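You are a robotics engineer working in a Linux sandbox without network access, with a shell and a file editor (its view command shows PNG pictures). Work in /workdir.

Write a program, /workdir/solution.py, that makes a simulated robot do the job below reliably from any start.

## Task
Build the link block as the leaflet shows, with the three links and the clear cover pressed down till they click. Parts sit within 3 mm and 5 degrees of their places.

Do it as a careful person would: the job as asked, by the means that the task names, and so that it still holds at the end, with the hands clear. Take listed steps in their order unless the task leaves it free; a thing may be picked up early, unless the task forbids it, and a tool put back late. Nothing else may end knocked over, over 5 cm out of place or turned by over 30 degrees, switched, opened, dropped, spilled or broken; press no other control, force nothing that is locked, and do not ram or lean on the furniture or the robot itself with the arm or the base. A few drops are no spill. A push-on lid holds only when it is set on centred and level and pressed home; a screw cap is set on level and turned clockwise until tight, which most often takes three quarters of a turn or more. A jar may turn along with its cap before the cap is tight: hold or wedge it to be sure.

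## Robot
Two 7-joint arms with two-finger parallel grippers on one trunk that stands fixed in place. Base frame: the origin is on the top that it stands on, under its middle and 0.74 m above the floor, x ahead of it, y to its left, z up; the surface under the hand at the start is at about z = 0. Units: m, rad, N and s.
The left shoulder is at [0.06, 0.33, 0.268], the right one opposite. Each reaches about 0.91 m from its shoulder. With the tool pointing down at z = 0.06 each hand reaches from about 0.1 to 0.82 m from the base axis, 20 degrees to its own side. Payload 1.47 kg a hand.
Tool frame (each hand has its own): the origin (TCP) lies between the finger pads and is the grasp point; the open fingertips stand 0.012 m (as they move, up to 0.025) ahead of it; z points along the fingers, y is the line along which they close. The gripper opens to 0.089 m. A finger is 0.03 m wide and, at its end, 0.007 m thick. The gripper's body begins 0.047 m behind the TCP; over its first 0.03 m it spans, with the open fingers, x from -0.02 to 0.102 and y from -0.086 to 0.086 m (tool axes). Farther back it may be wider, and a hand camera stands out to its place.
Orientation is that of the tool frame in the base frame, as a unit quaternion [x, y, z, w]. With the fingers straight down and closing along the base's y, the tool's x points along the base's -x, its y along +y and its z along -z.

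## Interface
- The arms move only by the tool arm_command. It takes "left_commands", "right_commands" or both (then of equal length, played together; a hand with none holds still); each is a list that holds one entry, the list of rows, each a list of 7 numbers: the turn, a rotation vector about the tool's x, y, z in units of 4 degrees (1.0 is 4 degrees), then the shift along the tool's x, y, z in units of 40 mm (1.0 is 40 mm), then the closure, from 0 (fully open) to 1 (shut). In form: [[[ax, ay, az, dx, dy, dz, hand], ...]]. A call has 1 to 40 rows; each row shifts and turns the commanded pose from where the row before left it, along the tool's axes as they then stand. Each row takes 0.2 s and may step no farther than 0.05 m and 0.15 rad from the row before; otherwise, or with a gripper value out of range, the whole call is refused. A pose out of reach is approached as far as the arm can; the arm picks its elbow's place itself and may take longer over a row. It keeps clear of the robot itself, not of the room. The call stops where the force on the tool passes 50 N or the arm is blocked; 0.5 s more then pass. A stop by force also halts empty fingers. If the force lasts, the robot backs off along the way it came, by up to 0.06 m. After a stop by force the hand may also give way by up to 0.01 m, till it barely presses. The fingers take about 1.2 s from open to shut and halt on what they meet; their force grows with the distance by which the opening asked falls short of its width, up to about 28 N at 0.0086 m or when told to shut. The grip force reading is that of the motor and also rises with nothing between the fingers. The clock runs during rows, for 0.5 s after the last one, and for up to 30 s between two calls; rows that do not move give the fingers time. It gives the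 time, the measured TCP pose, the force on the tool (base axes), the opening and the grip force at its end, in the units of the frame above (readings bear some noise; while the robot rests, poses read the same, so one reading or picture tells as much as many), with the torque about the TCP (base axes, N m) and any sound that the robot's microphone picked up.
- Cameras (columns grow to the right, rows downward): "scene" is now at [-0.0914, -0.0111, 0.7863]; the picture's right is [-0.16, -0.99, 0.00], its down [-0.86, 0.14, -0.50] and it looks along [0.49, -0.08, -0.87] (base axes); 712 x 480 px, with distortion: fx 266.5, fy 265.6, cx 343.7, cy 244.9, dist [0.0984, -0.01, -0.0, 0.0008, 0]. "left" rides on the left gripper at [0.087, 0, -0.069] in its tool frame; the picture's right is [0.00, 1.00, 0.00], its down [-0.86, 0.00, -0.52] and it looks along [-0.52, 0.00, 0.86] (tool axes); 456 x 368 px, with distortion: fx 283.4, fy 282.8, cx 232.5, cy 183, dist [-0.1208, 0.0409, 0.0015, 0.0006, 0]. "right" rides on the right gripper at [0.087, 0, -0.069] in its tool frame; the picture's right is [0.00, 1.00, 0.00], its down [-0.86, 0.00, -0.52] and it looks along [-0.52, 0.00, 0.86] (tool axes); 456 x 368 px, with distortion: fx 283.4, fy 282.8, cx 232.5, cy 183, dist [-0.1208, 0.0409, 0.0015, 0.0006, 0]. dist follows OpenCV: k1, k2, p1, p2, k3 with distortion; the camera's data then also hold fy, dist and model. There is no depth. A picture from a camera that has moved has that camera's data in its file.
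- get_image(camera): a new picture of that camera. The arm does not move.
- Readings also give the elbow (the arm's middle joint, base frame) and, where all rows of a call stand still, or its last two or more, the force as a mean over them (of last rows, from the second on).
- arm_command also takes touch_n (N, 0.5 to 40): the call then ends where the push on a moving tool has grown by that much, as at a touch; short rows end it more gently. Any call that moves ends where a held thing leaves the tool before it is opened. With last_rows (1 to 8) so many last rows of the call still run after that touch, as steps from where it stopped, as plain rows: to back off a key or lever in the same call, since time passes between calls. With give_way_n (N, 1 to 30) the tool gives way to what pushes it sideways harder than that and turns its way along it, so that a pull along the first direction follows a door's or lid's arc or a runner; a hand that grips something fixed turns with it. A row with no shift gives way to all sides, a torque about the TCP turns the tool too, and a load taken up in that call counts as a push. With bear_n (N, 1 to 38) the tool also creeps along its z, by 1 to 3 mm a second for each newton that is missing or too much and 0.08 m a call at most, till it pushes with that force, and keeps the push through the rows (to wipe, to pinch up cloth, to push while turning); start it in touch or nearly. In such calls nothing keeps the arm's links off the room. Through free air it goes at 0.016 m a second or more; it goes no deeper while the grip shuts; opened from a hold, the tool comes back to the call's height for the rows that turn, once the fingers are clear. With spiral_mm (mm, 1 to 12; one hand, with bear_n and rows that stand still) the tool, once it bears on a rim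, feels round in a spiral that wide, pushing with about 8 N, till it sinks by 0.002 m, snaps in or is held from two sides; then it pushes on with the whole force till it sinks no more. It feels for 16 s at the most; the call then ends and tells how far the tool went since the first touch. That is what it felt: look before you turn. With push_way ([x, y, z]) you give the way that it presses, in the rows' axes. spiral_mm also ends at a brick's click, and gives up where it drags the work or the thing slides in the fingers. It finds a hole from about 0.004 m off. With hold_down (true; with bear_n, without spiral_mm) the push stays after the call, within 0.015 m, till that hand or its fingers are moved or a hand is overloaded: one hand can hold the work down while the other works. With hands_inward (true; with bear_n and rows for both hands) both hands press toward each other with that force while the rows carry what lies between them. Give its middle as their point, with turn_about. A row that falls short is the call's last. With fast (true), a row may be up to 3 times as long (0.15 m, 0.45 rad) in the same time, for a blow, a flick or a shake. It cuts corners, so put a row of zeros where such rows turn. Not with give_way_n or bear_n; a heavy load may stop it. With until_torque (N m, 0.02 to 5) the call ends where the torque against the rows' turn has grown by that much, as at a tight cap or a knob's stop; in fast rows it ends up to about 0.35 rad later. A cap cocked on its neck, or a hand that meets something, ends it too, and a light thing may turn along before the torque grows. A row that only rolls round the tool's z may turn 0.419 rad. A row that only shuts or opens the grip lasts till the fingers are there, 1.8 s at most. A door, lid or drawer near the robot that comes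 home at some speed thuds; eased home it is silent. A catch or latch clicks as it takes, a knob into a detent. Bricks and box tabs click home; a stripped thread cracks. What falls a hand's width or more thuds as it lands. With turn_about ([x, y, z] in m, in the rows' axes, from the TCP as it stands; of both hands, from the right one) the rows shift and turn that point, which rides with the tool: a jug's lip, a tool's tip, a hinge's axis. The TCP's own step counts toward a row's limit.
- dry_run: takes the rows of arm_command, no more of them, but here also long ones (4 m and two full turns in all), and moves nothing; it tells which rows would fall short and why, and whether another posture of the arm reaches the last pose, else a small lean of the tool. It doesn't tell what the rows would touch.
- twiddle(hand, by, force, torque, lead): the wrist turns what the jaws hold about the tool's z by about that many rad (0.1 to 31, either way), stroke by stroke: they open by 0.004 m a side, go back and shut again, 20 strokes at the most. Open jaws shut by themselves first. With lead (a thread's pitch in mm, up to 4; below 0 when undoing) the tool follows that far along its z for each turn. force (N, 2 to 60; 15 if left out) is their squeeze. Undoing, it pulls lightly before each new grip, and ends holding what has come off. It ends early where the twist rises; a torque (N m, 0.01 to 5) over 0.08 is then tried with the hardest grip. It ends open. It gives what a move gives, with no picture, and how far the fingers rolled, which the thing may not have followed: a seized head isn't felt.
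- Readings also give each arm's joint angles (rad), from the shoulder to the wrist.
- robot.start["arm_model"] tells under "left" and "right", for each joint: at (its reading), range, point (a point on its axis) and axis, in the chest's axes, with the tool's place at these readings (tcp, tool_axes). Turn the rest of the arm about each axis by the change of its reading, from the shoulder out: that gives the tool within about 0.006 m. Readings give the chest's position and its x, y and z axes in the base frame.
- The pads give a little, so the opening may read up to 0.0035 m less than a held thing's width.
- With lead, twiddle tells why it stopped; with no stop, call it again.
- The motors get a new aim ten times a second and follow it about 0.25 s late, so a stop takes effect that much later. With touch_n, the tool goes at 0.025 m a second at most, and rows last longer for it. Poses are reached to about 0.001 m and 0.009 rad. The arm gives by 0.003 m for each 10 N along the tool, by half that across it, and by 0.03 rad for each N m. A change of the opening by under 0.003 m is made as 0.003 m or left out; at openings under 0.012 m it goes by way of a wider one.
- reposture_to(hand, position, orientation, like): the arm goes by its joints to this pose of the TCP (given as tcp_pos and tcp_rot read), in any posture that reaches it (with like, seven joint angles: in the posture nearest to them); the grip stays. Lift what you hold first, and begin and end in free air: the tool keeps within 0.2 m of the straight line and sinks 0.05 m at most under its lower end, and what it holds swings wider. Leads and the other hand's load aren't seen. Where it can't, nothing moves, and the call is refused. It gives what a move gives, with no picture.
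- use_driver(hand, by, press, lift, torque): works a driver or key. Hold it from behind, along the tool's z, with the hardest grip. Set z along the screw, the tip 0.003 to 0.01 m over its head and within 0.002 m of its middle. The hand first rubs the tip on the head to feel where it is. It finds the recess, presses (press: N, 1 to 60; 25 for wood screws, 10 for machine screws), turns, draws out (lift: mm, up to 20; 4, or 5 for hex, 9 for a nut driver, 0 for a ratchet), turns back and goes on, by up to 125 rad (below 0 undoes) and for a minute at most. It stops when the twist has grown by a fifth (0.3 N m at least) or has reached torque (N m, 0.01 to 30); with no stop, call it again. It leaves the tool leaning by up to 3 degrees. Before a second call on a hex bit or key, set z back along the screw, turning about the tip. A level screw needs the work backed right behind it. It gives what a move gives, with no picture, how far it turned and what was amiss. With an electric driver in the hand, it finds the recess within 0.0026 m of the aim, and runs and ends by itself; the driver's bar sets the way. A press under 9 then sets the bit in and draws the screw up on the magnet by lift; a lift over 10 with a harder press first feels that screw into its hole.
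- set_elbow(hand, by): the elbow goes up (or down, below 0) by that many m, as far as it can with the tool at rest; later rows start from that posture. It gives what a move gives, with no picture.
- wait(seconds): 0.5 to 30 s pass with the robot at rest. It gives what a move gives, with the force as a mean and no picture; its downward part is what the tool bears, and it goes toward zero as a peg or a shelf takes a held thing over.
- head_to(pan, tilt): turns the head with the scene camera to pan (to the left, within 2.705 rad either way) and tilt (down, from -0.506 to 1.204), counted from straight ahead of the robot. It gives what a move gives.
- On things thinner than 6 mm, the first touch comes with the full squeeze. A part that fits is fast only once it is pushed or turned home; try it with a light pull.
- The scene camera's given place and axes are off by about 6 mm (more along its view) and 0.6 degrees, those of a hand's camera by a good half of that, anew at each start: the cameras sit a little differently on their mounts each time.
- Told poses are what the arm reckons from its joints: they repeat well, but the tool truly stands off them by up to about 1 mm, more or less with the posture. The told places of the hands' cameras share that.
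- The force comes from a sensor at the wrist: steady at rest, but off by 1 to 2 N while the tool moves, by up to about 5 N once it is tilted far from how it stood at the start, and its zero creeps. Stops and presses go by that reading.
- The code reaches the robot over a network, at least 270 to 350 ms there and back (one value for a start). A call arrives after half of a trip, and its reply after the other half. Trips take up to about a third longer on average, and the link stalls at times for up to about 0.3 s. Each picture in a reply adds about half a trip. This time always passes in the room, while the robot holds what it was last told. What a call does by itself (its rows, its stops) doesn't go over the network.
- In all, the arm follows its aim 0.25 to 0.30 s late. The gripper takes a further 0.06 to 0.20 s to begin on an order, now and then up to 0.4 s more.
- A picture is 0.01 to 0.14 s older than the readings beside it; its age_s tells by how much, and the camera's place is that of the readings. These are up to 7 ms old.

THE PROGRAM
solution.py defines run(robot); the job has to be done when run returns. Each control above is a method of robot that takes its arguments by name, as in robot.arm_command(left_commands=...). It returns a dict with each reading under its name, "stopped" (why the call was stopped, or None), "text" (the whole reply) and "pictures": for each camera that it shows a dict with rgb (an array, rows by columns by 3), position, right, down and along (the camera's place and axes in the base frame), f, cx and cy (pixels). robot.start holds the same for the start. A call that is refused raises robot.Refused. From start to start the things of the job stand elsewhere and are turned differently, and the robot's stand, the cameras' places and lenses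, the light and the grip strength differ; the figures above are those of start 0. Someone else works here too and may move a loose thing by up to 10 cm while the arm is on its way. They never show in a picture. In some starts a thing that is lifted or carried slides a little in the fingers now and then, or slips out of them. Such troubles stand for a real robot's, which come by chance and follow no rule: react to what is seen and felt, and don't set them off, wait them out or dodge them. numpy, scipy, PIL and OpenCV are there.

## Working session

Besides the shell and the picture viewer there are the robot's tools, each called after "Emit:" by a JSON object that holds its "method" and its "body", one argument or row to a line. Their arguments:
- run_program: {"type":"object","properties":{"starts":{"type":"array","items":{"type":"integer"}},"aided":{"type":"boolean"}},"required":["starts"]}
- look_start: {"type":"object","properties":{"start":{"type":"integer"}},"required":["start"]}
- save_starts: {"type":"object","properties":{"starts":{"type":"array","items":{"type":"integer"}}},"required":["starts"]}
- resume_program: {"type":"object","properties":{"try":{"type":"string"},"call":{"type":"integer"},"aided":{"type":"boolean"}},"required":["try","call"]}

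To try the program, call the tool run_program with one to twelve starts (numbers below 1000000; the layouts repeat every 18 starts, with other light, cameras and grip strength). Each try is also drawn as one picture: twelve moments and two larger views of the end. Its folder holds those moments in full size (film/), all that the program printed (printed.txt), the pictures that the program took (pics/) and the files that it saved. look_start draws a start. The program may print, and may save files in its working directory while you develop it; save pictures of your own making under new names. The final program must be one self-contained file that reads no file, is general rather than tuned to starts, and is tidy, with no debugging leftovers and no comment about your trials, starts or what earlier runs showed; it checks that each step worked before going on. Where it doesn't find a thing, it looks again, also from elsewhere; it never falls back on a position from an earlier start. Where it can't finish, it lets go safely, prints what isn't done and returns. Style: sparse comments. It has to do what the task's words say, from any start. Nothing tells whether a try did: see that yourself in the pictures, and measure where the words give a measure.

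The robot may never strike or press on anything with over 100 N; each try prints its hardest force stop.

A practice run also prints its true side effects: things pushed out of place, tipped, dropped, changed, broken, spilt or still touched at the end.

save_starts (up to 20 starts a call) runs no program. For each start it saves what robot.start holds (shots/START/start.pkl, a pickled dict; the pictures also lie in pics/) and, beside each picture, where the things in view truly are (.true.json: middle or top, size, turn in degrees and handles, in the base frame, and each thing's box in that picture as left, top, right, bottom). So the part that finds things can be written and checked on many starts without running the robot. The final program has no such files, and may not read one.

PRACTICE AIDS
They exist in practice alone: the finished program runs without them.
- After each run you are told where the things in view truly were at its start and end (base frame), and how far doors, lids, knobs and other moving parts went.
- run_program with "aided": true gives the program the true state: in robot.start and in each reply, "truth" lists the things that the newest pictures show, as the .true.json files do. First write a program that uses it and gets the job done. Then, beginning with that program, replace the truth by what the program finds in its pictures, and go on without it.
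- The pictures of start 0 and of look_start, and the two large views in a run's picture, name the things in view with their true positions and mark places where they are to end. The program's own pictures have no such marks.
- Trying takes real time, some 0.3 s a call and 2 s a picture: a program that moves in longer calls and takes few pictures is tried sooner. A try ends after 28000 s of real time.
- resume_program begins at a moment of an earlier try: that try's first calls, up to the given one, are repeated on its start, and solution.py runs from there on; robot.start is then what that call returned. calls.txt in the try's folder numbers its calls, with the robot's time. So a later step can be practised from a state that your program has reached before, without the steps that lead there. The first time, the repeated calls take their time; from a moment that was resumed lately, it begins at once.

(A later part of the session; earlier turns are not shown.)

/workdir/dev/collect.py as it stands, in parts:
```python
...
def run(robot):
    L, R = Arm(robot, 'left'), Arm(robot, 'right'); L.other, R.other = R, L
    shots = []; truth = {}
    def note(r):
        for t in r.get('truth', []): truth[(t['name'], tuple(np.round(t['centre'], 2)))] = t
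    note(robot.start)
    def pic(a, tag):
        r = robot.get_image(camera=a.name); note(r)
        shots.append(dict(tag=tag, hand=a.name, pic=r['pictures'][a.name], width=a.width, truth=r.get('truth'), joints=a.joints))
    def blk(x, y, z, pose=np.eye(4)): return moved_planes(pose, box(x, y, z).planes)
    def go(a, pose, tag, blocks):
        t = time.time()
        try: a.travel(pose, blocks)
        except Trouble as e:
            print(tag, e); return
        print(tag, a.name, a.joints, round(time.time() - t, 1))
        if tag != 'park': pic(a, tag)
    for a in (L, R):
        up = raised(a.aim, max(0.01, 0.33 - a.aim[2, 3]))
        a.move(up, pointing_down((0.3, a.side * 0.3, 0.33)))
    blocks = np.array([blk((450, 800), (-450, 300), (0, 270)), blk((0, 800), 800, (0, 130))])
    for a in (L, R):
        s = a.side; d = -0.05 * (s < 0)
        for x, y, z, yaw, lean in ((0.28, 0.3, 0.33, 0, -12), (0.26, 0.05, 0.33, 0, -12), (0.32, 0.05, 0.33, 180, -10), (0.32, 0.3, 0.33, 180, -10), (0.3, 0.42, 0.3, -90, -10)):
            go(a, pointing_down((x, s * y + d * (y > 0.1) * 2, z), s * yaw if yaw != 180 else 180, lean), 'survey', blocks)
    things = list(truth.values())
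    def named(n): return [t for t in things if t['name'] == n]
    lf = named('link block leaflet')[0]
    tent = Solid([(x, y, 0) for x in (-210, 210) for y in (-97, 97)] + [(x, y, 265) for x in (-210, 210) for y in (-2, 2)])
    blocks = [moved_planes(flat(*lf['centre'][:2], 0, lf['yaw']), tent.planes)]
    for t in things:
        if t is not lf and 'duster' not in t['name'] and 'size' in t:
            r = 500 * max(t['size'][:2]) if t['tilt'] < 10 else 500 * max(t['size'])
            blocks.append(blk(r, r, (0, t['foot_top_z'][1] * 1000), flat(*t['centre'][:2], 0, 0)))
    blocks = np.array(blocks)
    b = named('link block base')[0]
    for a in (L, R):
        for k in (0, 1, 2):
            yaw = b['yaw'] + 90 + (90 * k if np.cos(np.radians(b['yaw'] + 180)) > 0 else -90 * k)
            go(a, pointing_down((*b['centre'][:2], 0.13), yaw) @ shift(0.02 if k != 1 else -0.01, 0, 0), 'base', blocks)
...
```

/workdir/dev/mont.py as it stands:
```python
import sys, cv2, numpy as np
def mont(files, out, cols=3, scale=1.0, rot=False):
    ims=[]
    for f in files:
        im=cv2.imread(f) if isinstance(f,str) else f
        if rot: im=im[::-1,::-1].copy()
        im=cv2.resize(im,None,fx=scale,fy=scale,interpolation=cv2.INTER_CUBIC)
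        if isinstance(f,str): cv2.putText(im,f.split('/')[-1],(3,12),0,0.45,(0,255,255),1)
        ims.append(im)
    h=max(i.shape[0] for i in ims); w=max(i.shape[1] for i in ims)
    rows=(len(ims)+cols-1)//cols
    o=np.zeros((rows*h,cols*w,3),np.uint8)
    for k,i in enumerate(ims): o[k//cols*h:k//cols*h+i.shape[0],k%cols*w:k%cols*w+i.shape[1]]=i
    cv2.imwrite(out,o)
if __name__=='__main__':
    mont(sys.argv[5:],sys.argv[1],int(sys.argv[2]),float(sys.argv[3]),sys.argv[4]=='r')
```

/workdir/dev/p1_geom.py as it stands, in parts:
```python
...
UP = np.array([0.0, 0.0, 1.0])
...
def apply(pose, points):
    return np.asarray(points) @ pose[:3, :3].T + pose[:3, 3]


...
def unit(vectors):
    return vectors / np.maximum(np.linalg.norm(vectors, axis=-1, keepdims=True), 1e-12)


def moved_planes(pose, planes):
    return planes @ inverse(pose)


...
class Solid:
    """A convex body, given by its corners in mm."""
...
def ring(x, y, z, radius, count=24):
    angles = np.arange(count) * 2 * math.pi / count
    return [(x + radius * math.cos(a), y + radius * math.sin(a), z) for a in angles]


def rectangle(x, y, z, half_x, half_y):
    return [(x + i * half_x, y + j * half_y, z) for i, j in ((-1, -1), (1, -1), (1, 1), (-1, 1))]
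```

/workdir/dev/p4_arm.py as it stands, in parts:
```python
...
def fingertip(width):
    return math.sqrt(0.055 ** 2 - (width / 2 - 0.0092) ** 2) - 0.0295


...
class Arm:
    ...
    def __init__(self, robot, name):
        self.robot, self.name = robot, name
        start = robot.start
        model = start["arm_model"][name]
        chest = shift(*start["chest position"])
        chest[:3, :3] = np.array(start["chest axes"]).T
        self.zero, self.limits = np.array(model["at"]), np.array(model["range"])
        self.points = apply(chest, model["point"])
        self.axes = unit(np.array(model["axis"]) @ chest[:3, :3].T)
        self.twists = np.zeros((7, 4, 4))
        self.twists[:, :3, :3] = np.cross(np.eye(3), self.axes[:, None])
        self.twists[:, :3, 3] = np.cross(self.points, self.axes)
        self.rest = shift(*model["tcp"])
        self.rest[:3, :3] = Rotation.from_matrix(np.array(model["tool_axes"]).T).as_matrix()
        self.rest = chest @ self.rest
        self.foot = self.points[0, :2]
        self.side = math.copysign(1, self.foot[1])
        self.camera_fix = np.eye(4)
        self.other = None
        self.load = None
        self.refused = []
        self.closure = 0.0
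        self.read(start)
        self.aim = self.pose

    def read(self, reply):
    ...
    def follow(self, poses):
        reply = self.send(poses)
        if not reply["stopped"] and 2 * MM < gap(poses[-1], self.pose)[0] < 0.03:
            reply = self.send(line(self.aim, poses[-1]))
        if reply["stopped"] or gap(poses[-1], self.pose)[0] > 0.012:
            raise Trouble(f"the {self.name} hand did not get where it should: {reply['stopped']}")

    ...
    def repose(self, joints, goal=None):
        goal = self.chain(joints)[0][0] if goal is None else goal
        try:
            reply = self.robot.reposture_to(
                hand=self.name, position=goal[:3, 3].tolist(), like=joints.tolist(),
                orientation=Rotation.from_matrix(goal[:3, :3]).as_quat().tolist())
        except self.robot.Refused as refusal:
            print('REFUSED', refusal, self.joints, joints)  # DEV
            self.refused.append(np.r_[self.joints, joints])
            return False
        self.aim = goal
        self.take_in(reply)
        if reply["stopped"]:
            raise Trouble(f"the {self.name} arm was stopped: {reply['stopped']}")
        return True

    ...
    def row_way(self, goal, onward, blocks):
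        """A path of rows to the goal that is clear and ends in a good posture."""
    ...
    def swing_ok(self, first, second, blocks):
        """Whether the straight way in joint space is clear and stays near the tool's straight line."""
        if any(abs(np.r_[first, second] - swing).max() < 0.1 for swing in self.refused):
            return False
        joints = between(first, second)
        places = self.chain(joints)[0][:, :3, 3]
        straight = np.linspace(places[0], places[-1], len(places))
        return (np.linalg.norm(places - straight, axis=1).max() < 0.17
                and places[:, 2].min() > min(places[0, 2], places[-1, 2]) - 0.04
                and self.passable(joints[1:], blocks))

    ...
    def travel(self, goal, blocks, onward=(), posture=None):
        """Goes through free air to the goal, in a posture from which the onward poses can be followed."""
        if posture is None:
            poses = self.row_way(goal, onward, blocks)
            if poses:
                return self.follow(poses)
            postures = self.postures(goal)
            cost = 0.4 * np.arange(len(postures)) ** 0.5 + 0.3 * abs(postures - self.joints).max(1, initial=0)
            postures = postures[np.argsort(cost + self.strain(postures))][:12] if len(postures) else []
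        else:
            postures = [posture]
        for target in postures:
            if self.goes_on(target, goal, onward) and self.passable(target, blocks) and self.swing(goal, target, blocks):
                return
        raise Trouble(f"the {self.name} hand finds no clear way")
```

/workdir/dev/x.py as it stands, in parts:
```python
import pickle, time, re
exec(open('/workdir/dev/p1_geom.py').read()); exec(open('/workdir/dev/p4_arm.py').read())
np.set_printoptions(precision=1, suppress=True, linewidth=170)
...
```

View /workdir/tmp/v.png

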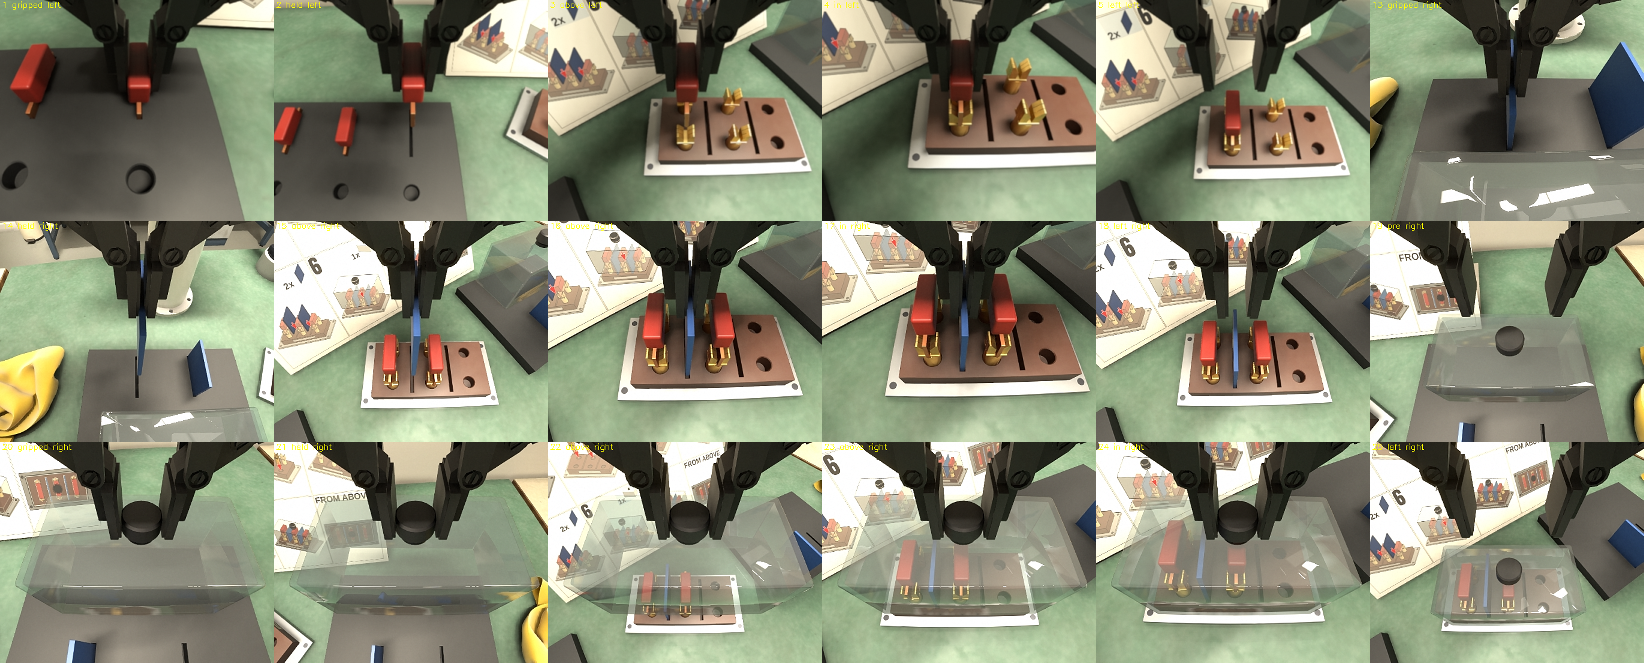

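```bash
cd /workdir
python - <<'E'
s=open('/workdir/dev/collect.py').read()
s=s.replace("((0.28, 0.3, 0.33, 0, -12), (0.26, 0.05, 0.33, 0, -12), (0.32, 0.05, 0.33, 180, -10), (0.32, 0.3, 0.33, 180, -10), (0.3, 0.42, 0.3, -90, -10))",
 "((0.26, 0.05, 0.33, 0, -12), (0.28, 0.3, 0.33, 0, -12), (0.3, 0.42, 0.3, -90, -10), (0.32, 0.05, 0.33, 180, -10), (0.32, 0.3, 0.33, 180, -10))")
s=s.replace("        print(tag, a.name, a.joints, round(time.time() - t, 1))\n","        print(tag, a.name, a.joints, round(time.time() - t, 1), file=log)\n").replace("print(tag, e); return","print(tag, e, file=log); return")
s=s.replace("    shots = []; truth = {}","    shots = []; truth = {}; log = open('log.txt', 'w')")
s=s.replace("if t is not lf and 'duster' not in t['name'] and 'size' in t:","if t is not lf and 'duster' not in t['name'] and 'size' in t and 'tilt' in t:")
open('/workdir/dev/collect.py','w').write(s); open('/workdir/solution.py','w').write(s)
E
```

```text
(no output)
```

Emit:
{"method": "run_program", "body": {
  "starts": [19,20,22,24,25,27,28,29,33,34],
  "aided": true
}}

```text
start 19: the program ran to its end; ended at 138 s after 55 calls; force stops 0; side effects: none; picture: runs/013_start19/film.png
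truly, at the start (base frame, m): link block base middle [0.242, -0.153, 0.014], turned -136.0 degrees; large fork terminal middle [0.173, 0.293, 0.025], turned -171.0 degrees; large fork terminal middle [0.212, 0.15, 0.029], turned 21.0 degrees; large fork terminal middle [0.382, 0.006, 0.025], turned -126.0 degrees; large fork terminal middle [0.214, 0.289, 0.025], turned 4.0 degrees; large fork terminal middle [0.307, 0.012, 0.025], turned 86.0 degrees; large fork terminal middle [0.393, 0.08, 0.025], turned -7.0 degrees; copper link middle [0.427, 0.254, 0.007], turned 28.0 degrees; copper link middle [0.336, 0.151, 0.022], turned -90.0 degrees; copper link middle [0.252, -0.001, 0.007], turned -91.0 degrees; clear cover middle [0.356, -0.492, 0.062], turned 78.0 degrees; link block leaflet middle [0.55, -0.137, 0.133], turned -92.0 degrees; black parts board middle [0.28, 0.15, 0.009], turned -90.0 degrees; black parts board middle [0.291, -0.457, 0.009], turned -93.0 degrees
truly, at the end (base frame, m): link block base middle [0.242, -0.153, 0.014], turned -136.0 degrees; large fork terminal middle [0.173, 0.293, 0.025], turned -171.0 degrees; large fork terminal middle [0.212, 0.15, 0.029], turned 21.0 degrees; large fork terminal middle [0.382, 0.006, 0.025], turned -126.0 degrees; large fork terminal middle [0.214, 0.289, 0.025], turned 4.0 degrees; large fork terminal middle [0.307, 0.012, 0.025], turned 86.0 degrees; large fork terminal middle [0.393, 0.08, 0.025], turned -7.0 degrees; blue barrier middle [0.241, -0.408, 0.041], turned -93.0 degrees; blue barrier middle [0.237, -0.498, 0.041], turned -93.0 degrees; copper link middle [0.427, 0.254, 0.007], turned 28.0 degrees; copper link middle [0.336, 0.151, 0.022], turned -90.0 degrees; copper link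 middle [0.252, -0.001, 0.007], turned -91.0 degrees; clear cover middle [0.356, -0.492, 0.062], turned 78.0 degrees; black parts board middle [0.291, -0.457, 0.009], turned -93.0 degrees; duster middle [0.271, -0.684, 0.017], its own corners [[0.335, -0.754, 0.001], [0.371, -0.677, 0.009], [0.181, -0.639, 0.001], [0.21, -0.776, 0.001]], 27% lying open

start 20: the program ran to its end; ended at 144 s after 58 calls; force stops 0; side effects: none; picture: runs/013_start20/film.png
truly, at the start (base frame, m): link block base middle [0.245, 0.006, 0.014], turned -167.0 degrees; large fork terminal middle [0.169, 0.225, 0.025], turned -60.0 degrees; large fork terminal middle [0.212, 0.3, 0.029], turned 21.0 degrees; large fork terminal middle [0.286, 0.156, 0.025], turned -28.0 degrees; large fork terminal middle [0.394, 0.236, 0.025], turned 173.0 degrees; large fork terminal middle [0.168, 0.296, 0.025], turned -89.0 degrees; blue barrier middle [0.242, -0.201, 0.041], turned -80.0 degrees; blue barrier middle [0.258, -0.29, 0.041], turned -80.0 degrees; copper link middle [0.389, 0.13, 0.007], turned 116.0 degrees; copper link middle [0.336, 0.3, 0.022], turned -90.0 degrees; copper link middle [0.336, 0.225, 0.022], turned -90.0 degrees; clear cover middle [0.356, -0.193, 0.062], turned -94.0 degrees; black parts board middle [0.28, 0.3, 0.009], turned -90.0 degrees; link block leaflet middle [0.555, -0.05, 0.133], turned -91.0 degrees; black parts board middle [0.301, -0.238, 0.009], turned -80.0 degrees
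truly, at the end (base frame, m): link block base middle [0.245, 0.006, 0.014], turned -167.0 degrees; large fork terminal middle [0.212, 0.3, 0.029], turned 21.0 degrees; large fork terminal middle [0.286, 0.156, 0.025], turned -28.0 degrees; large fork terminal middle [0.194, 0.438, 0.025], turned 11.0 degrees; large fork terminal middle [0.394, 0.236, 0.025], turned 173.0 degrees; blue barrier middle [0.242, -0.201, 0.041], turned -80.0 degrees; blue barrier middle [0.258, -0.29, 0.041], turned -80.0 degrees; copper link middle [0.389, 0.13, 0.007], turned 116.0 degrees; copper link middle [0.336, 0.3, 0.022], turned -90.0 degrees; copper link middle [0.336, 0.225, 0.022], turned -90.0 degrees; clear cover middle [0.356, -0.193, 0.062], turned -94.0 degrees; duster middle [0.271, -0.534, 0.017], its own corners [[0.335, -0.604, 0.001], [0.371, -0.527, 0.009], [0.181, -0.489, 0.001], [0.21, -0.626, 0.001]], 27% lying open; black parts board middle [0.28, 0.3, 0.009], turned -90.0 degrees; black parts board middle [0.301, -0.238, 0.009], turned -80.0 degrees

start 22: the program ran to its end; ended at 130 s after 55 calls; force stops 0; side effects: none; picture: runs/013_start22/film.png
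truly, at the start (base frame, m): link block base middle [0.369, 0.011, 0.014], turned -66.0 degrees; large fork terminal middle [0.262, 0.375, 0.029], turned 20.0 degrees; large fork terminal middle [0.262, 0.3, 0.029], turned 21.0 degrees; large fork terminal middle [0.443, 0.327, 0.025], turned 14.0 degrees; large fork terminal middle [0.219, 0.272, 0.025], turned -79.0 degrees; large fork terminal middle [0.217, 0.235, 0.025], turned -132.0 degrees; large fork terminal middle [0.34, 0.161, 0.025], turned -109.0 degrees; blue barrier middle [0.322, -0.245, 0.041], turned -94.0 degrees; blue barrier middle [0.316, -0.335, 0.041], turned -94.0 degrees; copper link middle [0.408, 0.457, 0.007], turned -84.0 degrees; copper link middle [0.27, 0.48, 0.007], turned 112.0 degrees; copper link middle [0.386, 0.225, 0.022], turned -90.0 degrees; clear cover middle [0.457, -0.389, 0.062], turned -25.0 degrees; link block leaflet middle [0.596, -0.023, 0.133], turned -91.0 degrees; black parts board middle [0.33, 0.3, 0.009], turned -90.0 degrees; black parts board middle [0.371, -0.295, 0.009], turned -94.0 degrees
truly, at the end (base frame, m): link block base middle [0.369, 0.011, 0.014], turned -66.0 degrees; large fork terminal middle [0.262, 0.375, 0.029], turned 20.0 degrees; blue barrier middle [0.322, -0.245, 0.041], turned -94.0 degrees; blue barrier middle [0.316, -0.335, 0.041], turned -94.0 degrees; copper link middle [0.408, 0.457, 0.007], turned -84.0 degrees; copper link middle [0.27, 0.48, 0.007], turned 112.0 degrees; clear cover middle [0.457, -0.389, 0.062], turned -25.0 degrees; duster middle [0.321, -0.534, 0.017], its own corners [[0.385, -0.604, 0.001], [0.421, -0.527, 0.009], [0.23, -0.489, 0.001], [0.259, -0.626, 0.001]], 27% lying open; black parts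 board middle [0.33, 0.3, 0.009], turned -90.0 degrees; black parts board middle [0.371, -0.295, 0.009], turned -94.0 degrees

start 24: the program ran to its end; ended at 166 s after 70 calls; force stops 0; side effects: none; picture: runs/013_start24/film.png
truly, at the start (base frame, m): link block base middle [0.236, 0.032, 0.014], turned 28.0 degrees; large fork terminal middle [0.168, 0.191, 0.025], turned 90.0 degrees; large fork terminal middle [0.266, 0.375, 0.029], turned -167.0 degrees; large fork terminal middle [0.271, 0.156, 0.025], turned -15.0 degrees; large fork terminal middle [0.166, 0.269, 0.025], turned 167.0 degrees; blue barrier middle [0.238, -0.257, 0.041], turned -86.0 degrees; blue barrier middle [0.244, -0.346, 0.041], turned -86.0 degrees; copper link middle [0.336, 0.376, 0.022], turned -90.0 degrees; copper link middle [0.336, 0.301, 0.022], turned -90.0 degrees; copper link middle [0.404, 0.213, 0.007], turned 170.0 degrees; clear cover middle [0.385, -0.347, 0.062], turned -156.0 degrees; link block leaflet middle [0.548, -0.006, 0.133], turned -88.0 degrees; black parts board middle [0.28, 0.3, 0.009], turned -90.0 degrees; black parts board middle [0.293, -0.299, 0.009], turned -86.0 degrees
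truly, at the end (base frame, m): link block base middle [0.236, 0.032, 0.014], turned 28.0 degrees; large fork terminal middle [0.174, 0.437, 0.025], turned -79.0 degrees; large fork terminal middle [0.165, 0.361, 0.025], turned 101.0 degrees; large fork terminal middle [0.266, 0.375, 0.029], turned -167.0 degrees; large fork terminal middle [0.271, 0.156, 0.025], turned -15.0 degrees; blue barrier middle [0.238, -0.257, 0.041], turned -86.0 degrees; blue barrier middle [0.244, -0.346, 0.041], turned -86.0 degrees; copper link middle [0.336, 0.376, 0.022], turned -90.0 degrees; copper link middle [0.336, 0.301, 0.022], turned -90.0 degrees; copper link middle [0.404, 0.213, 0.007], turned 170.0 degrees; clear cover middle [0.385, -0.347, 0.062], turned -156.0 degrees; duster middle [0.271, -0.534, 0.017], its own corners [[0.335, -0.604, 0.001], [0.371, -0.527, 0.009], [0.181, -0.489, 0.001], [0.21, -0.626, 0.001]], 27% lying open; black parts board middle [0.28, 0.3, 0.009], turned -90.0 degrees; black parts board middle [0.293, -0.299, 0.009], turned -86.0 degrees
REFUSED it found no way there; nothing moved [-0.56 -0.37  0.41  2.55 -1.37  0.09 -0.22] [-0.88 -0.42  0.59  2.66 -2.84 -0.86 -0.  ]
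REFUSED it found no way there; nothing moved [-0.7  -0.39  0.48  2.61 -2.09 -0.38 -0.13] [-0.88 -0.42  0.59  2.66 -2.84 -0.86 -0.  ]
REFUSED it found no way there; nothing moved [-0.78 -0.41  0.53  2.64 -2.45 -0.62 -0.08] [-0.88 -0.42  0.59  2.66 -2.84 -0.86 -0.  ]
REFUSED it found no way there; nothing moved [-0.85 -0.41  0.57  2.65 -2.63 -0.74 -0.06] [-0.88 -0.42  0.59  2.66 -2.84 -0.86 -0.  ]
REFUSED it found no way there; nothing moved [-0.88 -0.42  0.59  2.66 -2.72 -0.81 -0.04] [-0.88 -0.42  0.59  2.66 -2.84 -0.86 -0.  ]

start 25: the program ran to its end; ended at 148 s after 58 calls; force stops 0; side effects: none; picture: runs/013_start25/film.png
truly, at the start (base frame, m): link block base middle [0.35, -0.004, 0.014], turned 20.0 degrees; large fork terminal middle [0.219, 0.174, 0.025], turned 137.0 degrees; large fork terminal middle [0.262, 0.25, 0.029], turned 21.0 degrees; large fork terminal middle [0.238, 0.108, 0.025], turned 178.0 degrees; large fork terminal middle [0.375, 0.108, 0.025], turned -48.0 degrees; large fork terminal middle [0.424, 0.389, 0.025], turned -57.0 degrees; large fork terminal middle [0.316, 0.175, 0.029], turned -132.0 degrees; blue barrier middle [0.286, -0.297, 0.041], turned -91.0 degrees; blue barrier middle [0.285, -0.387, 0.041], turned -91.0 degrees; copper link middle [0.386, 0.325, 0.022], turned -90.0 degrees; copper link middle [0.461, 0.147, 0.007], turned -5.0 degrees; copper link middle [0.206, 0.236, 0.007], turned 11.0 degrees; clear cover middle [0.405, -0.223, 0.062], turned -108.0 degrees; link block leaflet middle [0.619, -0.088, 0.133], turned -89.0 degrees; black parts board middle [0.33, 0.25, 0.009], turned -90.0 degrees; black parts board middle [0.337, -0.344, 0.009], turned -91.0 degrees
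truly, at the end (base frame, m): link block base middle [0.35, -0.004, 0.014], turned 20.0 degrees; large fork terminal middle [0.219, 0.174, 0.025], turned 137.0 degrees; large fork terminal middle [0.262, 0.25, 0.029], turned 21.0 degrees; large fork terminal middle [0.238, 0.108, 0.025], turned 178.0 degrees; large fork terminal middle [0.375, 0.108, 0.025], turned -48.0 degrees; large fork terminal middle [0.424, 0.389, 0.025], turned -57.0 degrees; large fork terminal middle [0.316, 0.175, 0.029], turned -132.0 degrees; blue barrier middle [0.286, -0.297, 0.041], turned -91.0 degrees; blue barrier middle [0.285, -0.387, 0.041], turned -91.0 degrees; copper link middle [0.386, 0.325, 0.022], turned -90.0 degrees; copper link middle [0.461, 0.147, 0.007], turned -5.0 degrees; copper link middle [0.206, 0.236, 0.007], turned 11.0 degrees; clear cover middle [0.405, -0.223, 0.062], turned -108.0 degrees; duster middle [0.321, -0.584, 0.017], its own corners [[0.385, -0.654, 0.001], [0.421, -0.577, 0.009], [0.23, -0.539, 0.001], [0.259, -0.676, 0.001]], 27% lying open; black parts board middle [0.337, -0.344, 0.009], turned -91.0 degrees; black parts board middle [0.33, 0.25, 0.009], turned -90.0 degrees

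start 27: the program ran to its end; ended at 129 s after 56 calls; force stops 0; side effects: none; picture: runs/013_start27/film.png
truly, at the start (base frame, m): link block base middle [0.351, -0.029, 0.014], turned 133.0 degrees; large fork terminal middle [0.262, 0.325, 0.029], turned 20.0 degrees; large fork terminal middle [0.262, 0.25, 0.029], turned 21.0 degrees; large fork terminal middle [0.193, 0.423, 0.025], turned 30.0 degrees; large fork terminal middle [0.219, 0.355, 0.025], turned 146.0 degrees; large fork terminal middle [0.444, 0.285, 0.025], turned 147.0 degrees; large fork terminal middle [0.316, 0.175, 0.029], turned -132.0 degrees; blue barrier middle [0.278, -0.268, 0.041], turned -86.0 degrees; blue barrier middle [0.285, -0.358, 0.041], turned -86.0 degrees; copper link middle [0.386, 0.326, 0.022], turned -90.0 degrees; copper link middle [0.386, 0.251, 0.022], turned -90.0 degrees; copper link middle [0.273, 0.43, 0.018], turned -77.0 degrees; clear cover middle [0.332, -0.428, 0.062], turned 3.0 degrees; black parts board middle [0.33, 0.25, 0.009], turned -90.0 degrees; link block leaflet middle [0.622, -0.122, 0.133], turned -92.0 degrees; black parts board middle [0.333, -0.31, 0.009], turned -86.0 degrees
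truly, at the end (base frame, m): link block base middle [0.351, -0.029, 0.014], turned 133.0 degrees; large fork terminal middle [0.262, 0.325, 0.029], turned 20.0 degrees; large fork terminal middle [0.262, 0.25, 0.029], turned 21.0 degrees; large fork terminal middle [0.193, 0.423, 0.025], turned 30.0 degrees; large fork terminal middle [0.219, 0.355, 0.025], turned 146.0 degrees; large fork terminal middle [0.444, 0.285, 0.025], turned 147.0 degrees; large fork terminal middle [0.316, 0.175, 0.029], turned -132.0 degrees; blue barrier middle [0.278, -0.268, 0.041], turned -86.0 degrees; blue barrier middle [0.285, -0.358, 0.041], turned -86.0 degrees; copper link middle [0.386, 0.326, 0.022], turned -90.0 degrees; copper link middle [0.386, 0.251, 0.022], turned -90.0 degrees; copper link middle [0.273, 0.43, 0.018], turned -77.0 degrees; clear cover middle [0.332, -0.428, 0.062], turned 3.0 degrees; duster middle [0.321, -0.584, 0.017], its own corners [[0.385, -0.653, 0.001], [0.421, -0.577, 0.009], [0.231, -0.539, 0.001], [0.26, -0.676, 0.001]], 27% lying open; black parts board middle [0.333, -0.31, 0.009], turned -86.0 degrees; black parts board middle [0.33, 0.25, 0.009], turned -90.0 degrees

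start 28: the program ran to its end; ended at 136 s after 55 calls; force stops 0; side effects: none; picture: runs/013_start28/film.png
truly, at the start (base frame, m): link block base middle [0.347, 0.018, 0.014], turned -49.0 degrees; large fork terminal middle [0.235, 0.442, 0.025], turned 155.0 degrees; large fork terminal middle [0.437, 0.159, 0.025], turned 2.0 degrees; large fork terminal middle [0.218, 0.263, 0.025], turned 35.0 degrees; large fork terminal middle [0.219, 0.373, 0.025], turned 168.0 degrees; large fork terminal middle [0.316, 0.3, 0.029], turned 109.0 degrees; large fork terminal middle [0.316, 0.225, 0.029], turned -132.0 degrees; blue barrier middle [0.315, -0.213, 0.041], turned -101.0 degrees; blue barrier middle [0.298, -0.302, 0.041], turned -101.0 degrees; copper link middle [0.419, 0.452, 0.007], turned 88.0 degrees; copper link middle [0.254, 0.166, 0.018], turned -95.0 degrees; copper link middle [0.386, 0.225, 0.022], turned -90.0 degrees; clear cover middle [0.442, -0.314, 0.062], turned 143.0 degrees; link block leaflet middle [0.612, 0.024, 0.133], turned -87.0 degrees; black parts board middle [0.33, 0.3, 0.009], turned -90.0 degrees; black parts board middle [0.357, -0.268, 0.009], turned -101.0 degrees
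truly, at the end (base frame, m): link block base middle [0.347, 0.018, 0.014], turned -49.0 degrees; large fork terminal middle [0.437, 0.159, 0.025], turned 2.0 degrees; large fork terminal middle [0.218, 0.263, 0.025], turned 35.0 degrees; large fork terminal middle [0.316, 0.3, 0.029], turned 109.0 degrees; large fork terminal middle [0.316, 0.225, 0.029], turned -132.0 degrees; blue barrier middle [0.315, -0.213, 0.041], turned -101.0 degrees; blue barrier middle [0.298, -0.302, 0.041], turned -101.0 degrees; copper link middle [0.419, 0.452, 0.007], turned 88.0 degrees; copper link middle [0.254, 0.166, 0.018], turned -95.0 degrees; copper link middle [0.386, 0.225, 0.022], turned -90.0 degrees; clear cover middle [0.442, -0.314, 0.062], turned 143.0 degrees; duster middle [0.321, -0.534, 0.017], its own corners [[0.385, -0.604, 0.001], [0.421, -0.527, 0.009], [0.23, -0.489, 0.001], [0.259, -0.626, 0.001]], 27% lying open; black parts board middle [0.33, 0.3, 0.009], turned -90.0 degrees; black parts board middle [0.357, -0.268, 0.009], turned -101.0 degrees

start 29: the program ran to its end; ended at 148 s after 60 calls; force stops 0; side effects: none; picture: runs/013_start29/film.png
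truly, at the start (base frame, m): link block base middle [0.188, -0.029, 0.014], turned 16.0 degrees; large fork terminal middle [0.238, 0.105, 0.025], turned -79.0 degrees; large fork terminal middle [0.162, 0.175, 0.029], turned -84.0 degrees; large fork terminal middle [0.216, 0.325, 0.029], turned -167.0 degrees; large fork terminal middle [0.216, 0.25, 0.029], turned 109.0 degrees; large fork terminal middle [0.273, 0.394, 0.025], turned 35.0 degrees; blue barrier middle [0.189, -0.25, 0.041], turned -87.0 degrees; blue barrier middle [0.194, -0.34, 0.041], turned -87.0 degrees; copper link middle [0.286, 0.326, 0.022], turned -90.0 degrees; copper link middle [0.388, 0.287, 0.007], turned 1.0 degrees; copper link middle [0.286, 0.176, 0.022], turned -90.0 degrees; clear cover middle [0.333, -0.347, 0.062], turned -158.0 degrees; black parts board middle [0.23, 0.25, 0.009], turned -90.0 degrees; black parts board middle [0.244, -0.294, 0.009], turned -87.0 degrees; link block leaflet middle [0.492, 0.015, 0.133], turned -94.0 degrees
truly, at the end (base frame, m): link block base middle [0.188, -0.029, 0.014], turned 16.0 degrees; large fork terminal middle [0.127, 0.393, 0.025], turned -156.0 degrees; large fork terminal middle [0.238, 0.105, 0.025], turned -79.0 degrees; large fork terminal middle [0.162, 0.175, 0.029], turned -84.0 degrees; large fork terminal middle [0.216, 0.325, 0.029], turned -167.0 degrees; large fork terminal middle [0.216, 0.25, 0.029], turned 109.0 degrees; large fork terminal middle [0.273, 0.394, 0.025], turned 35.0 degrees; blue barrier middle [0.189, -0.25, 0.041], turned -87.0 degrees; blue barrier middle [0.194, -0.34, 0.041], turned -87.0 degrees; copper link middle [0.286, 0.326, 0.022], turned -90.0 degrees; copper link middle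 [0.388, 0.287, 0.007], turned 1.0 degrees; clear cover middle [0.333, -0.347, 0.062], turned -158.0 degrees; duster middle [0.221, -0.584, 0.017], its own corners [[0.285, -0.654, 0.001], [0.321, -0.577, 0.009], [0.13, -0.539, 0.001], [0.159, -0.676, 0.001]], 27% lying open; black parts board middle [0.244, -0.294, 0.009], turned -87.0 degrees; black parts board middle [0.23, 0.25, 0.009], turned -90.0 degrees

start 33: the program ran to its end; ended at 129 s after 56 calls; force stops 0; side effects: none; picture: runs/013_start33/film.png
truly, at the start (base frame, m): link block base middle [0.352, -0.089, 0.014], turned -69.0 degrees; large fork terminal middle [0.366, 0.341, 0.025], turned -68.0 degrees; large fork terminal middle [0.444, 0.161, 0.025], turned -74.0 degrees; large fork terminal middle [0.215, 0.1, 0.025], turned 44.0 degrees; large fork terminal middle [0.217, 0.06, 0.025], turned -135.0 degrees; large fork terminal middle [0.216, 0.149, 0.025], turned -106.0 degrees; large fork terminal middle [0.426, 0.057, 0.025], turned 166.0 degrees; blue barrier middle [0.306, -0.329, 0.041], turned -97.0 degrees; blue barrier middle [0.295, -0.418, 0.041], turned -97.0 degrees; copper link middle [0.386, 0.276, 0.022], turned -90.0 degrees; copper link middle [0.452, 0.298, 0.007], turned -9.0 degrees; copper link middle [0.303, 0.045, 0.007], turned 107.0 degrees; clear cover middle [0.469, -0.415, 0.059], turned 5.0 degrees; black parts board middle [0.352, -0.381, 0.009], turned -97.0 degrees; link block leaflet middle [0.585, -0.043, 0.133], turned -91.0 degrees; black parts board middle [0.33, 0.2, 0.009], turned -90.0 degrees
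truly, at the end (base frame, m): link block base middle [0.352, -0.089, 0.014], turned -69.0 degrees; large fork terminal middle [0.366, 0.341, 0.025], turned -68.0 degrees; large fork terminal middle [0.444, 0.161, 0.025], turned -74.0 degrees; large fork terminal middle [0.215, 0.1, 0.025], turned 44.0 degrees; large fork terminal middle [0.217, 0.06, 0.025], turned -135.0 degrees; large fork terminal middle [0.216, 0.149, 0.025], turned -106.0 degrees; large fork terminal middle [0.426, 0.057, 0.025], turned 166.0 degrees; blue barrier middle [0.306, -0.329, 0.041], turned -97.0 degrees; blue barrier middle [0.295, -0.418, 0.041], turned -97.0 degrees; copper link middle [0.386, 0.276, 0.022], turned -90.0 degrees; copper link middle [0.452, 0.298, 0.007], turned -9.0 degrees; copper link middle [0.303, 0.045, 0.007], turned 107.0 degrees; clear cover middle [0.469, -0.415, 0.059], turned 5.0 degrees; duster middle [0.321, -0.634, 0.017], its own corners [[0.385, -0.703, 0.001], [0.421, -0.627, 0.009], [0.231, -0.589, 0.001], [0.26, -0.726, 0.001]], 27% lying open; black parts board middle [0.352, -0.381, 0.009], turned -97.0 degrees; black parts board middle [0.33, 0.2, 0.009], turned -90.0 degrees

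start 34: the program ran to its end; ended at 137 s after 63 calls; force stops 0; side effects: none; picture: runs/013_start34/film.png
truly, at the start (base frame, m): link block base middle [0.183, -0.108, 0.014], turned -165.0 degrees; large fork terminal middle [0.232, 0.295, 0.025], turned 89.0 degrees; large fork terminal middle [0.343, 0.192, 0.025], turned -145.0 degrees; large fork terminal middle [0.121, 0.036, 0.025], turned -83.0 degrees; large fork terminal middle [0.268, 0.292, 0.025], turned 136.0 degrees; large fork terminal middle [0.17, 0.006, 0.025], turned 12.0 degrees; large fork terminal middle [0.343, 0.28, 0.025], turned 148.0 degrees; blue barrier middle [0.19, -0.345, 0.041], turned -90.0 degrees; blue barrier middle [0.19, -0.435, 0.041], turned -90.0 degrees; copper link middle [0.224, -0.004, 0.007], turned -89.0 degrees; copper link middle [0.107, 0.164, 0.007], turned -9.0 degrees; copper link middle [0.286, 0.074, 0.022], turned -90.0 degrees; clear cover middle [0.322, -0.44, 0.062], turned -2.0 degrees; link block leaflet middle [0.509, -0.062, 0.133], turned -93.0 degrees; black parts board middle [0.23, 0.15, 0.009], turned -90.0 degrees; black parts board middle [0.242, -0.391, 0.009], turned -90.0 degrees
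truly, at the end (base frame, m): link block base middle [0.183, -0.108, 0.014], turned -165.0 degrees; large fork terminal middle [0.232, 0.295, 0.025], turned 89.0 degrees; large fork terminal middle [0.343, 0.192, 0.025], turned -145.0 degrees; large fork terminal middle [0.121, 0.036, 0.025], turned -83.0 degrees; large fork terminal middle [0.268, 0.292, 0.025], turned 136.0 degrees; large fork terminal middle [0.17, 0.006, 0.025], turned 12.0 degrees; large fork terminal middle [0.343, 0.28, 0.025], turned 148.0 degrees; blue barrier middle [0.19, -0.345, 0.041], turned -90.0 degrees; blue barrier middle [0.19, -0.435, 0.041], turned -90.0 degrees; copper link middle [0.224, -0.004, 0.007], turned -89.0 degrees; copper link middle [0.107, 0.164, 0.007], turned -9.0 degrees; copper link middle [0.286, 0.074, 0.022], turned -90.0 degrees; clear cover middle [0.322, -0.44, 0.062], turned -2.0 degrees; black parts board middle [0.242, -0.391, 0.009], turned -90.0 degrees; duster middle [0.221, -0.684, 0.017], its own corners [[0.285, -0.754, 0.001], [0.321, -0.677, 0.009], [0.131, -0.639, 0.001], [0.16, -0.776, 0.001]], 27% lying open
REFUSED it found no way there; nothing moved [ 0.03 -0.55  0.87  2.43 -1.04  0.43 -0.01] [-0.05 -0.52  1.02  2.83 -2.45 -0.73  0.81]
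REFUSED it found no way there; nothing moved [-0.06 -0.56  0.99  2.6  -1.8  -0.18  0.48] [-0.05 -0.52  1.02  2.83 -2.45 -0.73  0.81]
REFUSED it found no way there; nothing moved [-0.07 -0.57  1.02  2.72 -2.09 -0.48  0.61] [-0.05 -0.52  1.02  2.83 -2.45 -0.73  0.81]
REFUSED it found no way there; nothing moved [-0.07 -0.57  1.03  2.78 -2.24 -0.62  0.68] [-0.05 -0.52  1.02  2.83 -2.45 -0.73  0.81]
REFUSED it found no way there; nothing moved [-0.07 -0.56  1.03  2.81 -2.34 -0.68  0.74] [-0.05 -0.52  1.02  2.83 -2.45 -0.73  0.81]
```

```bash
cd /workdir; python - <<'E'
import sys,glob,pickle; sys.path.insert(0,'dev')
from mont import mont
ims=[]
for f in sorted(glob.glob('runs/013*/data.pkl')):
    d=pickle.load(open(f,'rb'))
    ims+= [d['shots'][1]['pic']['rgb'][::-1,::-1,::-1].copy(), d['shots'][6]['pic']['rgb'][::-1,::-1,::-1].copy()]
mont(ims,'tmp/v.png',4,0.8)
E
cat runs/013*/log.txt | grep -c "no clear"; grep -h survey runs/013_start19/log.txt
```

```text
3
survey left [ 0.53 -0.36  0.26  2.08  0.23  1.57 -2.4 ] 4.3
survey left [ 0.39 -0.71 -0.18  2.31 -0.07  1.73 -2.88] 2.6
survey left [-1.09 -1.04  0.55  2.5   0.34  1.48  0.8 ] 7.0
survey left [-0.48 -0.93  0.9   2.15  0.64  1.49  0.24] 4.1
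survey left [-0.48 -1.    0.36  2.48  0.35  1.46 -0.27] 2.7
survey right [ 0.84 -0.34 -0.    2.08  0.15  1.55 -2.31] 6.4
survey right [ 0.83 -0.94 -0.63  2.26 -0.42  1.9  -2.77] 3.9
survey right [-0.59 -0.69  0.02  2.46 -0.14  1.28  1.03] 8.1
survey right [ 0.11 -0.55  0.61  2.19  0.2   1.28  0.63] 3.6
survey right [-0.01 -0.9  -0.19  2.48 -0.12  1.38 -0.13] 3.0
```

View /workdir/tmp/v.png

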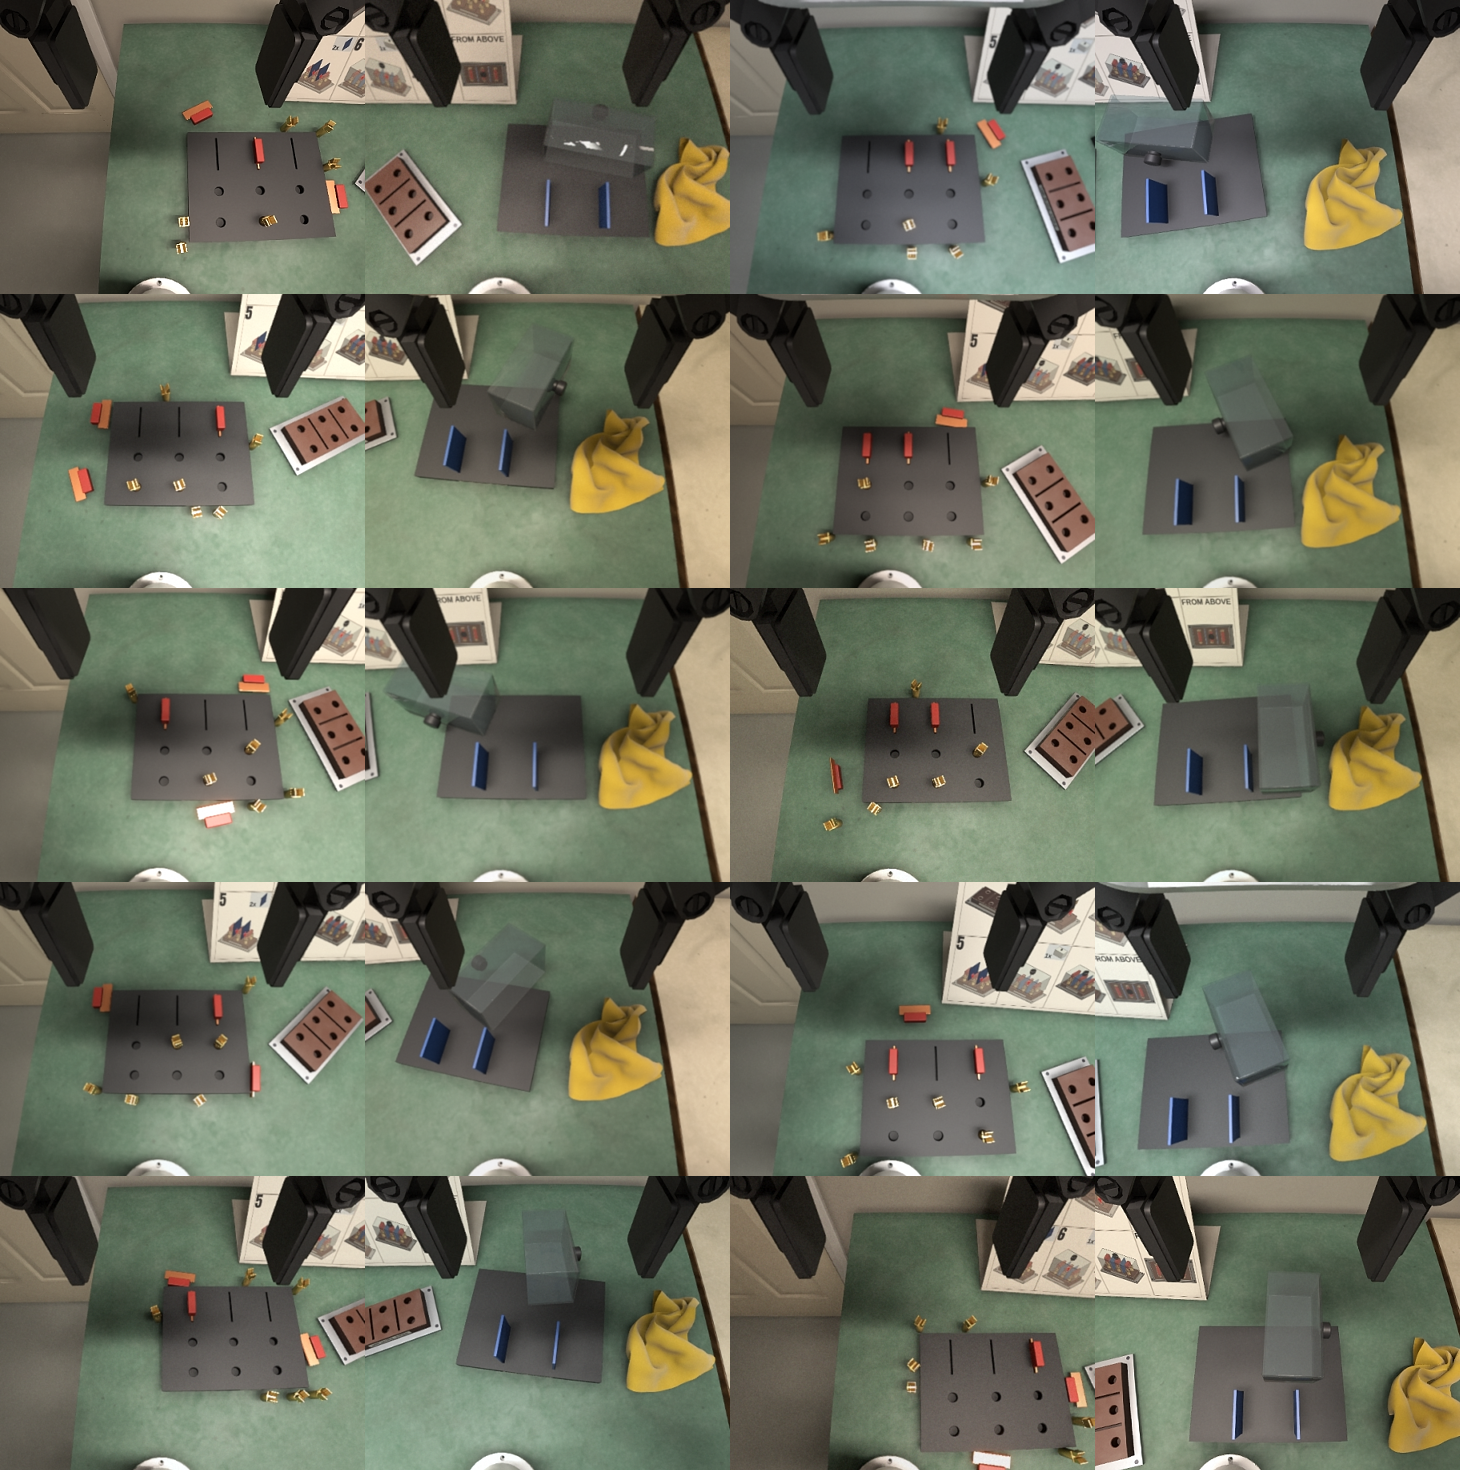

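```bash
cd /workdir; python - <<'E'
s=open('dev/p4_arm.py').read()
s=s.replace("            self.refused.append(np.r_[self.joints, joints])\n","            self.refused += [self.joints, joints]\n")
s=s.replace('''        if any(abs(np.r_[first, second] - swing).max() < 0.1 for swing in self.refused):
''','''        if any(min(abs(first - joints).max(), abs(second - joints).max()) < 0.03 for joints in self.refused):
''')
s=s.replace('''        if posture is None:
            poses = self.row_way(goal, onward, blocks)''','''        self.refused = []
        if posture is None:
            poses = self.row_way(goal, onward, blocks)''')
open('dev/p4_arm.py','w').write(s)
E
cat > dev/p2_vision.py <<'E'


# ---------------------------------------------------------------- the things

class Kind:
    """What one sort of thing looks like: convex solids, and marks drawn on upward faces."""

    def __init__(self, name, solids, step, marks=(), clear=False):
        self.name, self.solids, self.clear = name, solids, clear
        self.corners = np.vstack([solid.corners for solid in solids])
        self.low, self.high = self.corners.min(0), self.corners.max(0)
        self.middle = (self.low + self.high) / 2
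        self.radius = np.linalg.norm(self.high - self.middle)
        self.block = box(*zip(self.low / MM, self.high / MM)).planes
        edges = [edge for solid in solids for edge in solid.edges]
        for mark in marks:
            mark = np.array(mark) * MM
            edges += [(a, b, UP, -UP) for a, b in zip(mark, np.roll(mark, 1, 0))]
        samples = []
        for a, b, first, second in edges:
            count = max(1, round(np.linalg.norm(b - a) / MM / step))
            samples += [(a + (b - a) * (i + 0.5) / count, unit(b - a), first, second) for i in range(count)]
        self.points, self.tangents, self.first, self.second = np.array(samples).transpose(1, 0, 2)
        self.sharp = (self.first * self.second).sum(1) < 0.85


def prong(side):
    outline = ((1.6, 36), (8.2, 36), (8.2, 50), (6.3, 50), (1.6, 45.3))
    return Solid([(x, side * y, z) for x in (-6, 6) for y, z in outline], "gold")


def cylinder(radius, bottom, top, colour):
    return Solid(ring(0, 0, bottom, radius) + ring(0, 0, top, radius), colour)


HOLES = [(x, y) for y in (22, -22) for x in (-52, 0, 52)]
TERMINAL = Kind("terminal", [cylinder(7, 0.4, 34, "gold"), box(7, 8.2, (34, 36), "gold"), prong(1), prong(-1)], 1.8)
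LINK = Kind("link", [box(1.5, 31, (0, 20), "copper"), box(6.8, 21.8, (18.2, 35.8), "red")], 2.5)
BARRIER = Kind("barrier", [box(2, 34, (0, 74), "blue")], 4)
COVER = Kind("cover", [box(83.5, 43.5, (0, 91)), cylinder(13.6, 91, 105, "dark")], 4, clear=True)
BASE = Kind("base", [box(97.4, 51.6, (0, 8.5), "white"), box(80, 40, (8.5, 28), "brown")], 4,
            [ring(x, y, 28, 7.87, 12) for x, y in HOLES] + [rectangle(x, 0, 28, 2.25, 34.6) for x in (-26, 26)])
BOARD = Kind("board", [box(130, 100, (0, 18), "dark")], 8)
LEAFLET = Kind("leaflet", [Solid(rectangle(0, 0, 0, 210, 97) + rectangle(0, 0, 265, 210, 2), "white")], 12)


class Thing:
    def __init__(self, kind, pose):
        self.kind, self.pose = kind, pose

    @property
    def middle(self):
        return apply(self.pose, self.kind.middle)

    @property
    def block(self):
        return moved_planes(self.pose, self.kind.block)

    def bodies(self):
        """The planes of its opaque solids."""
        return [moved_planes(self.pose, solid.planes) for solid in self.kind.solids if solid.colour]


def hidden(eye, points, bodies, margin):
    """Which points lie behind or inside convex bodies that are grown by the margin."""
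    out = np.zeros(len(points), bool)
    for planes in bodies:
        distance = planes[:, :3] @ eye + planes[:, 3] - margin
        rate = (points - eye) @ planes[:, :3].T
        at = -distance / np.where(abs(rate) < 1e-12, 1e-12, rate)
        out |= np.where(rate < 0, at, 0).max(1) < np.where(rate < 0, 1, at).min(1).clip(max=1)
    return out


# ---------------------------------------------------------------- pictures

def finger_solids(width):
    half, tip = width / 2 / MM, fingertip(width) / MM
    solids = []
    for side in (-1, 1):
        pad = [(x, half + y, tip - z) for x in (-15, 15) for y in (0, 7) for z in (0, 42)]
        back = [(x, half + y, tip - z) for x in (-8, 8) for y in (7, 12.5) for z in (7, 42)]
        lever = [(x, y, z) for x in (-18, 18)
                 for y, z in ((half + 1, tip - 42), (half + 19, tip - 36), (46 + 0.9 * half, tip - 72), (62, -75),
                              (6, -50))]
        solids += [Solid(np.array(corners) * (1, side, 1)) for corners in (pad, back, lever)]
    return solids
E
cat > /tmp/a.py <<'E'
import pickle,cv2,numpy as np,sys
sys.path.insert(0,'/workdir/dev'); from mont import mont
d=pickle.load(open('/workdir/runs/012_start12/data.pkl','rb'))['shots']
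mont([d[i]['pic']['rgb'][::-1,::-1,::-1].copy() for i in (19,21,23,25)],'/workdir/tmp/v.png',2,1.7)
E
python /tmp/a.py
```

```text
(no output)
```

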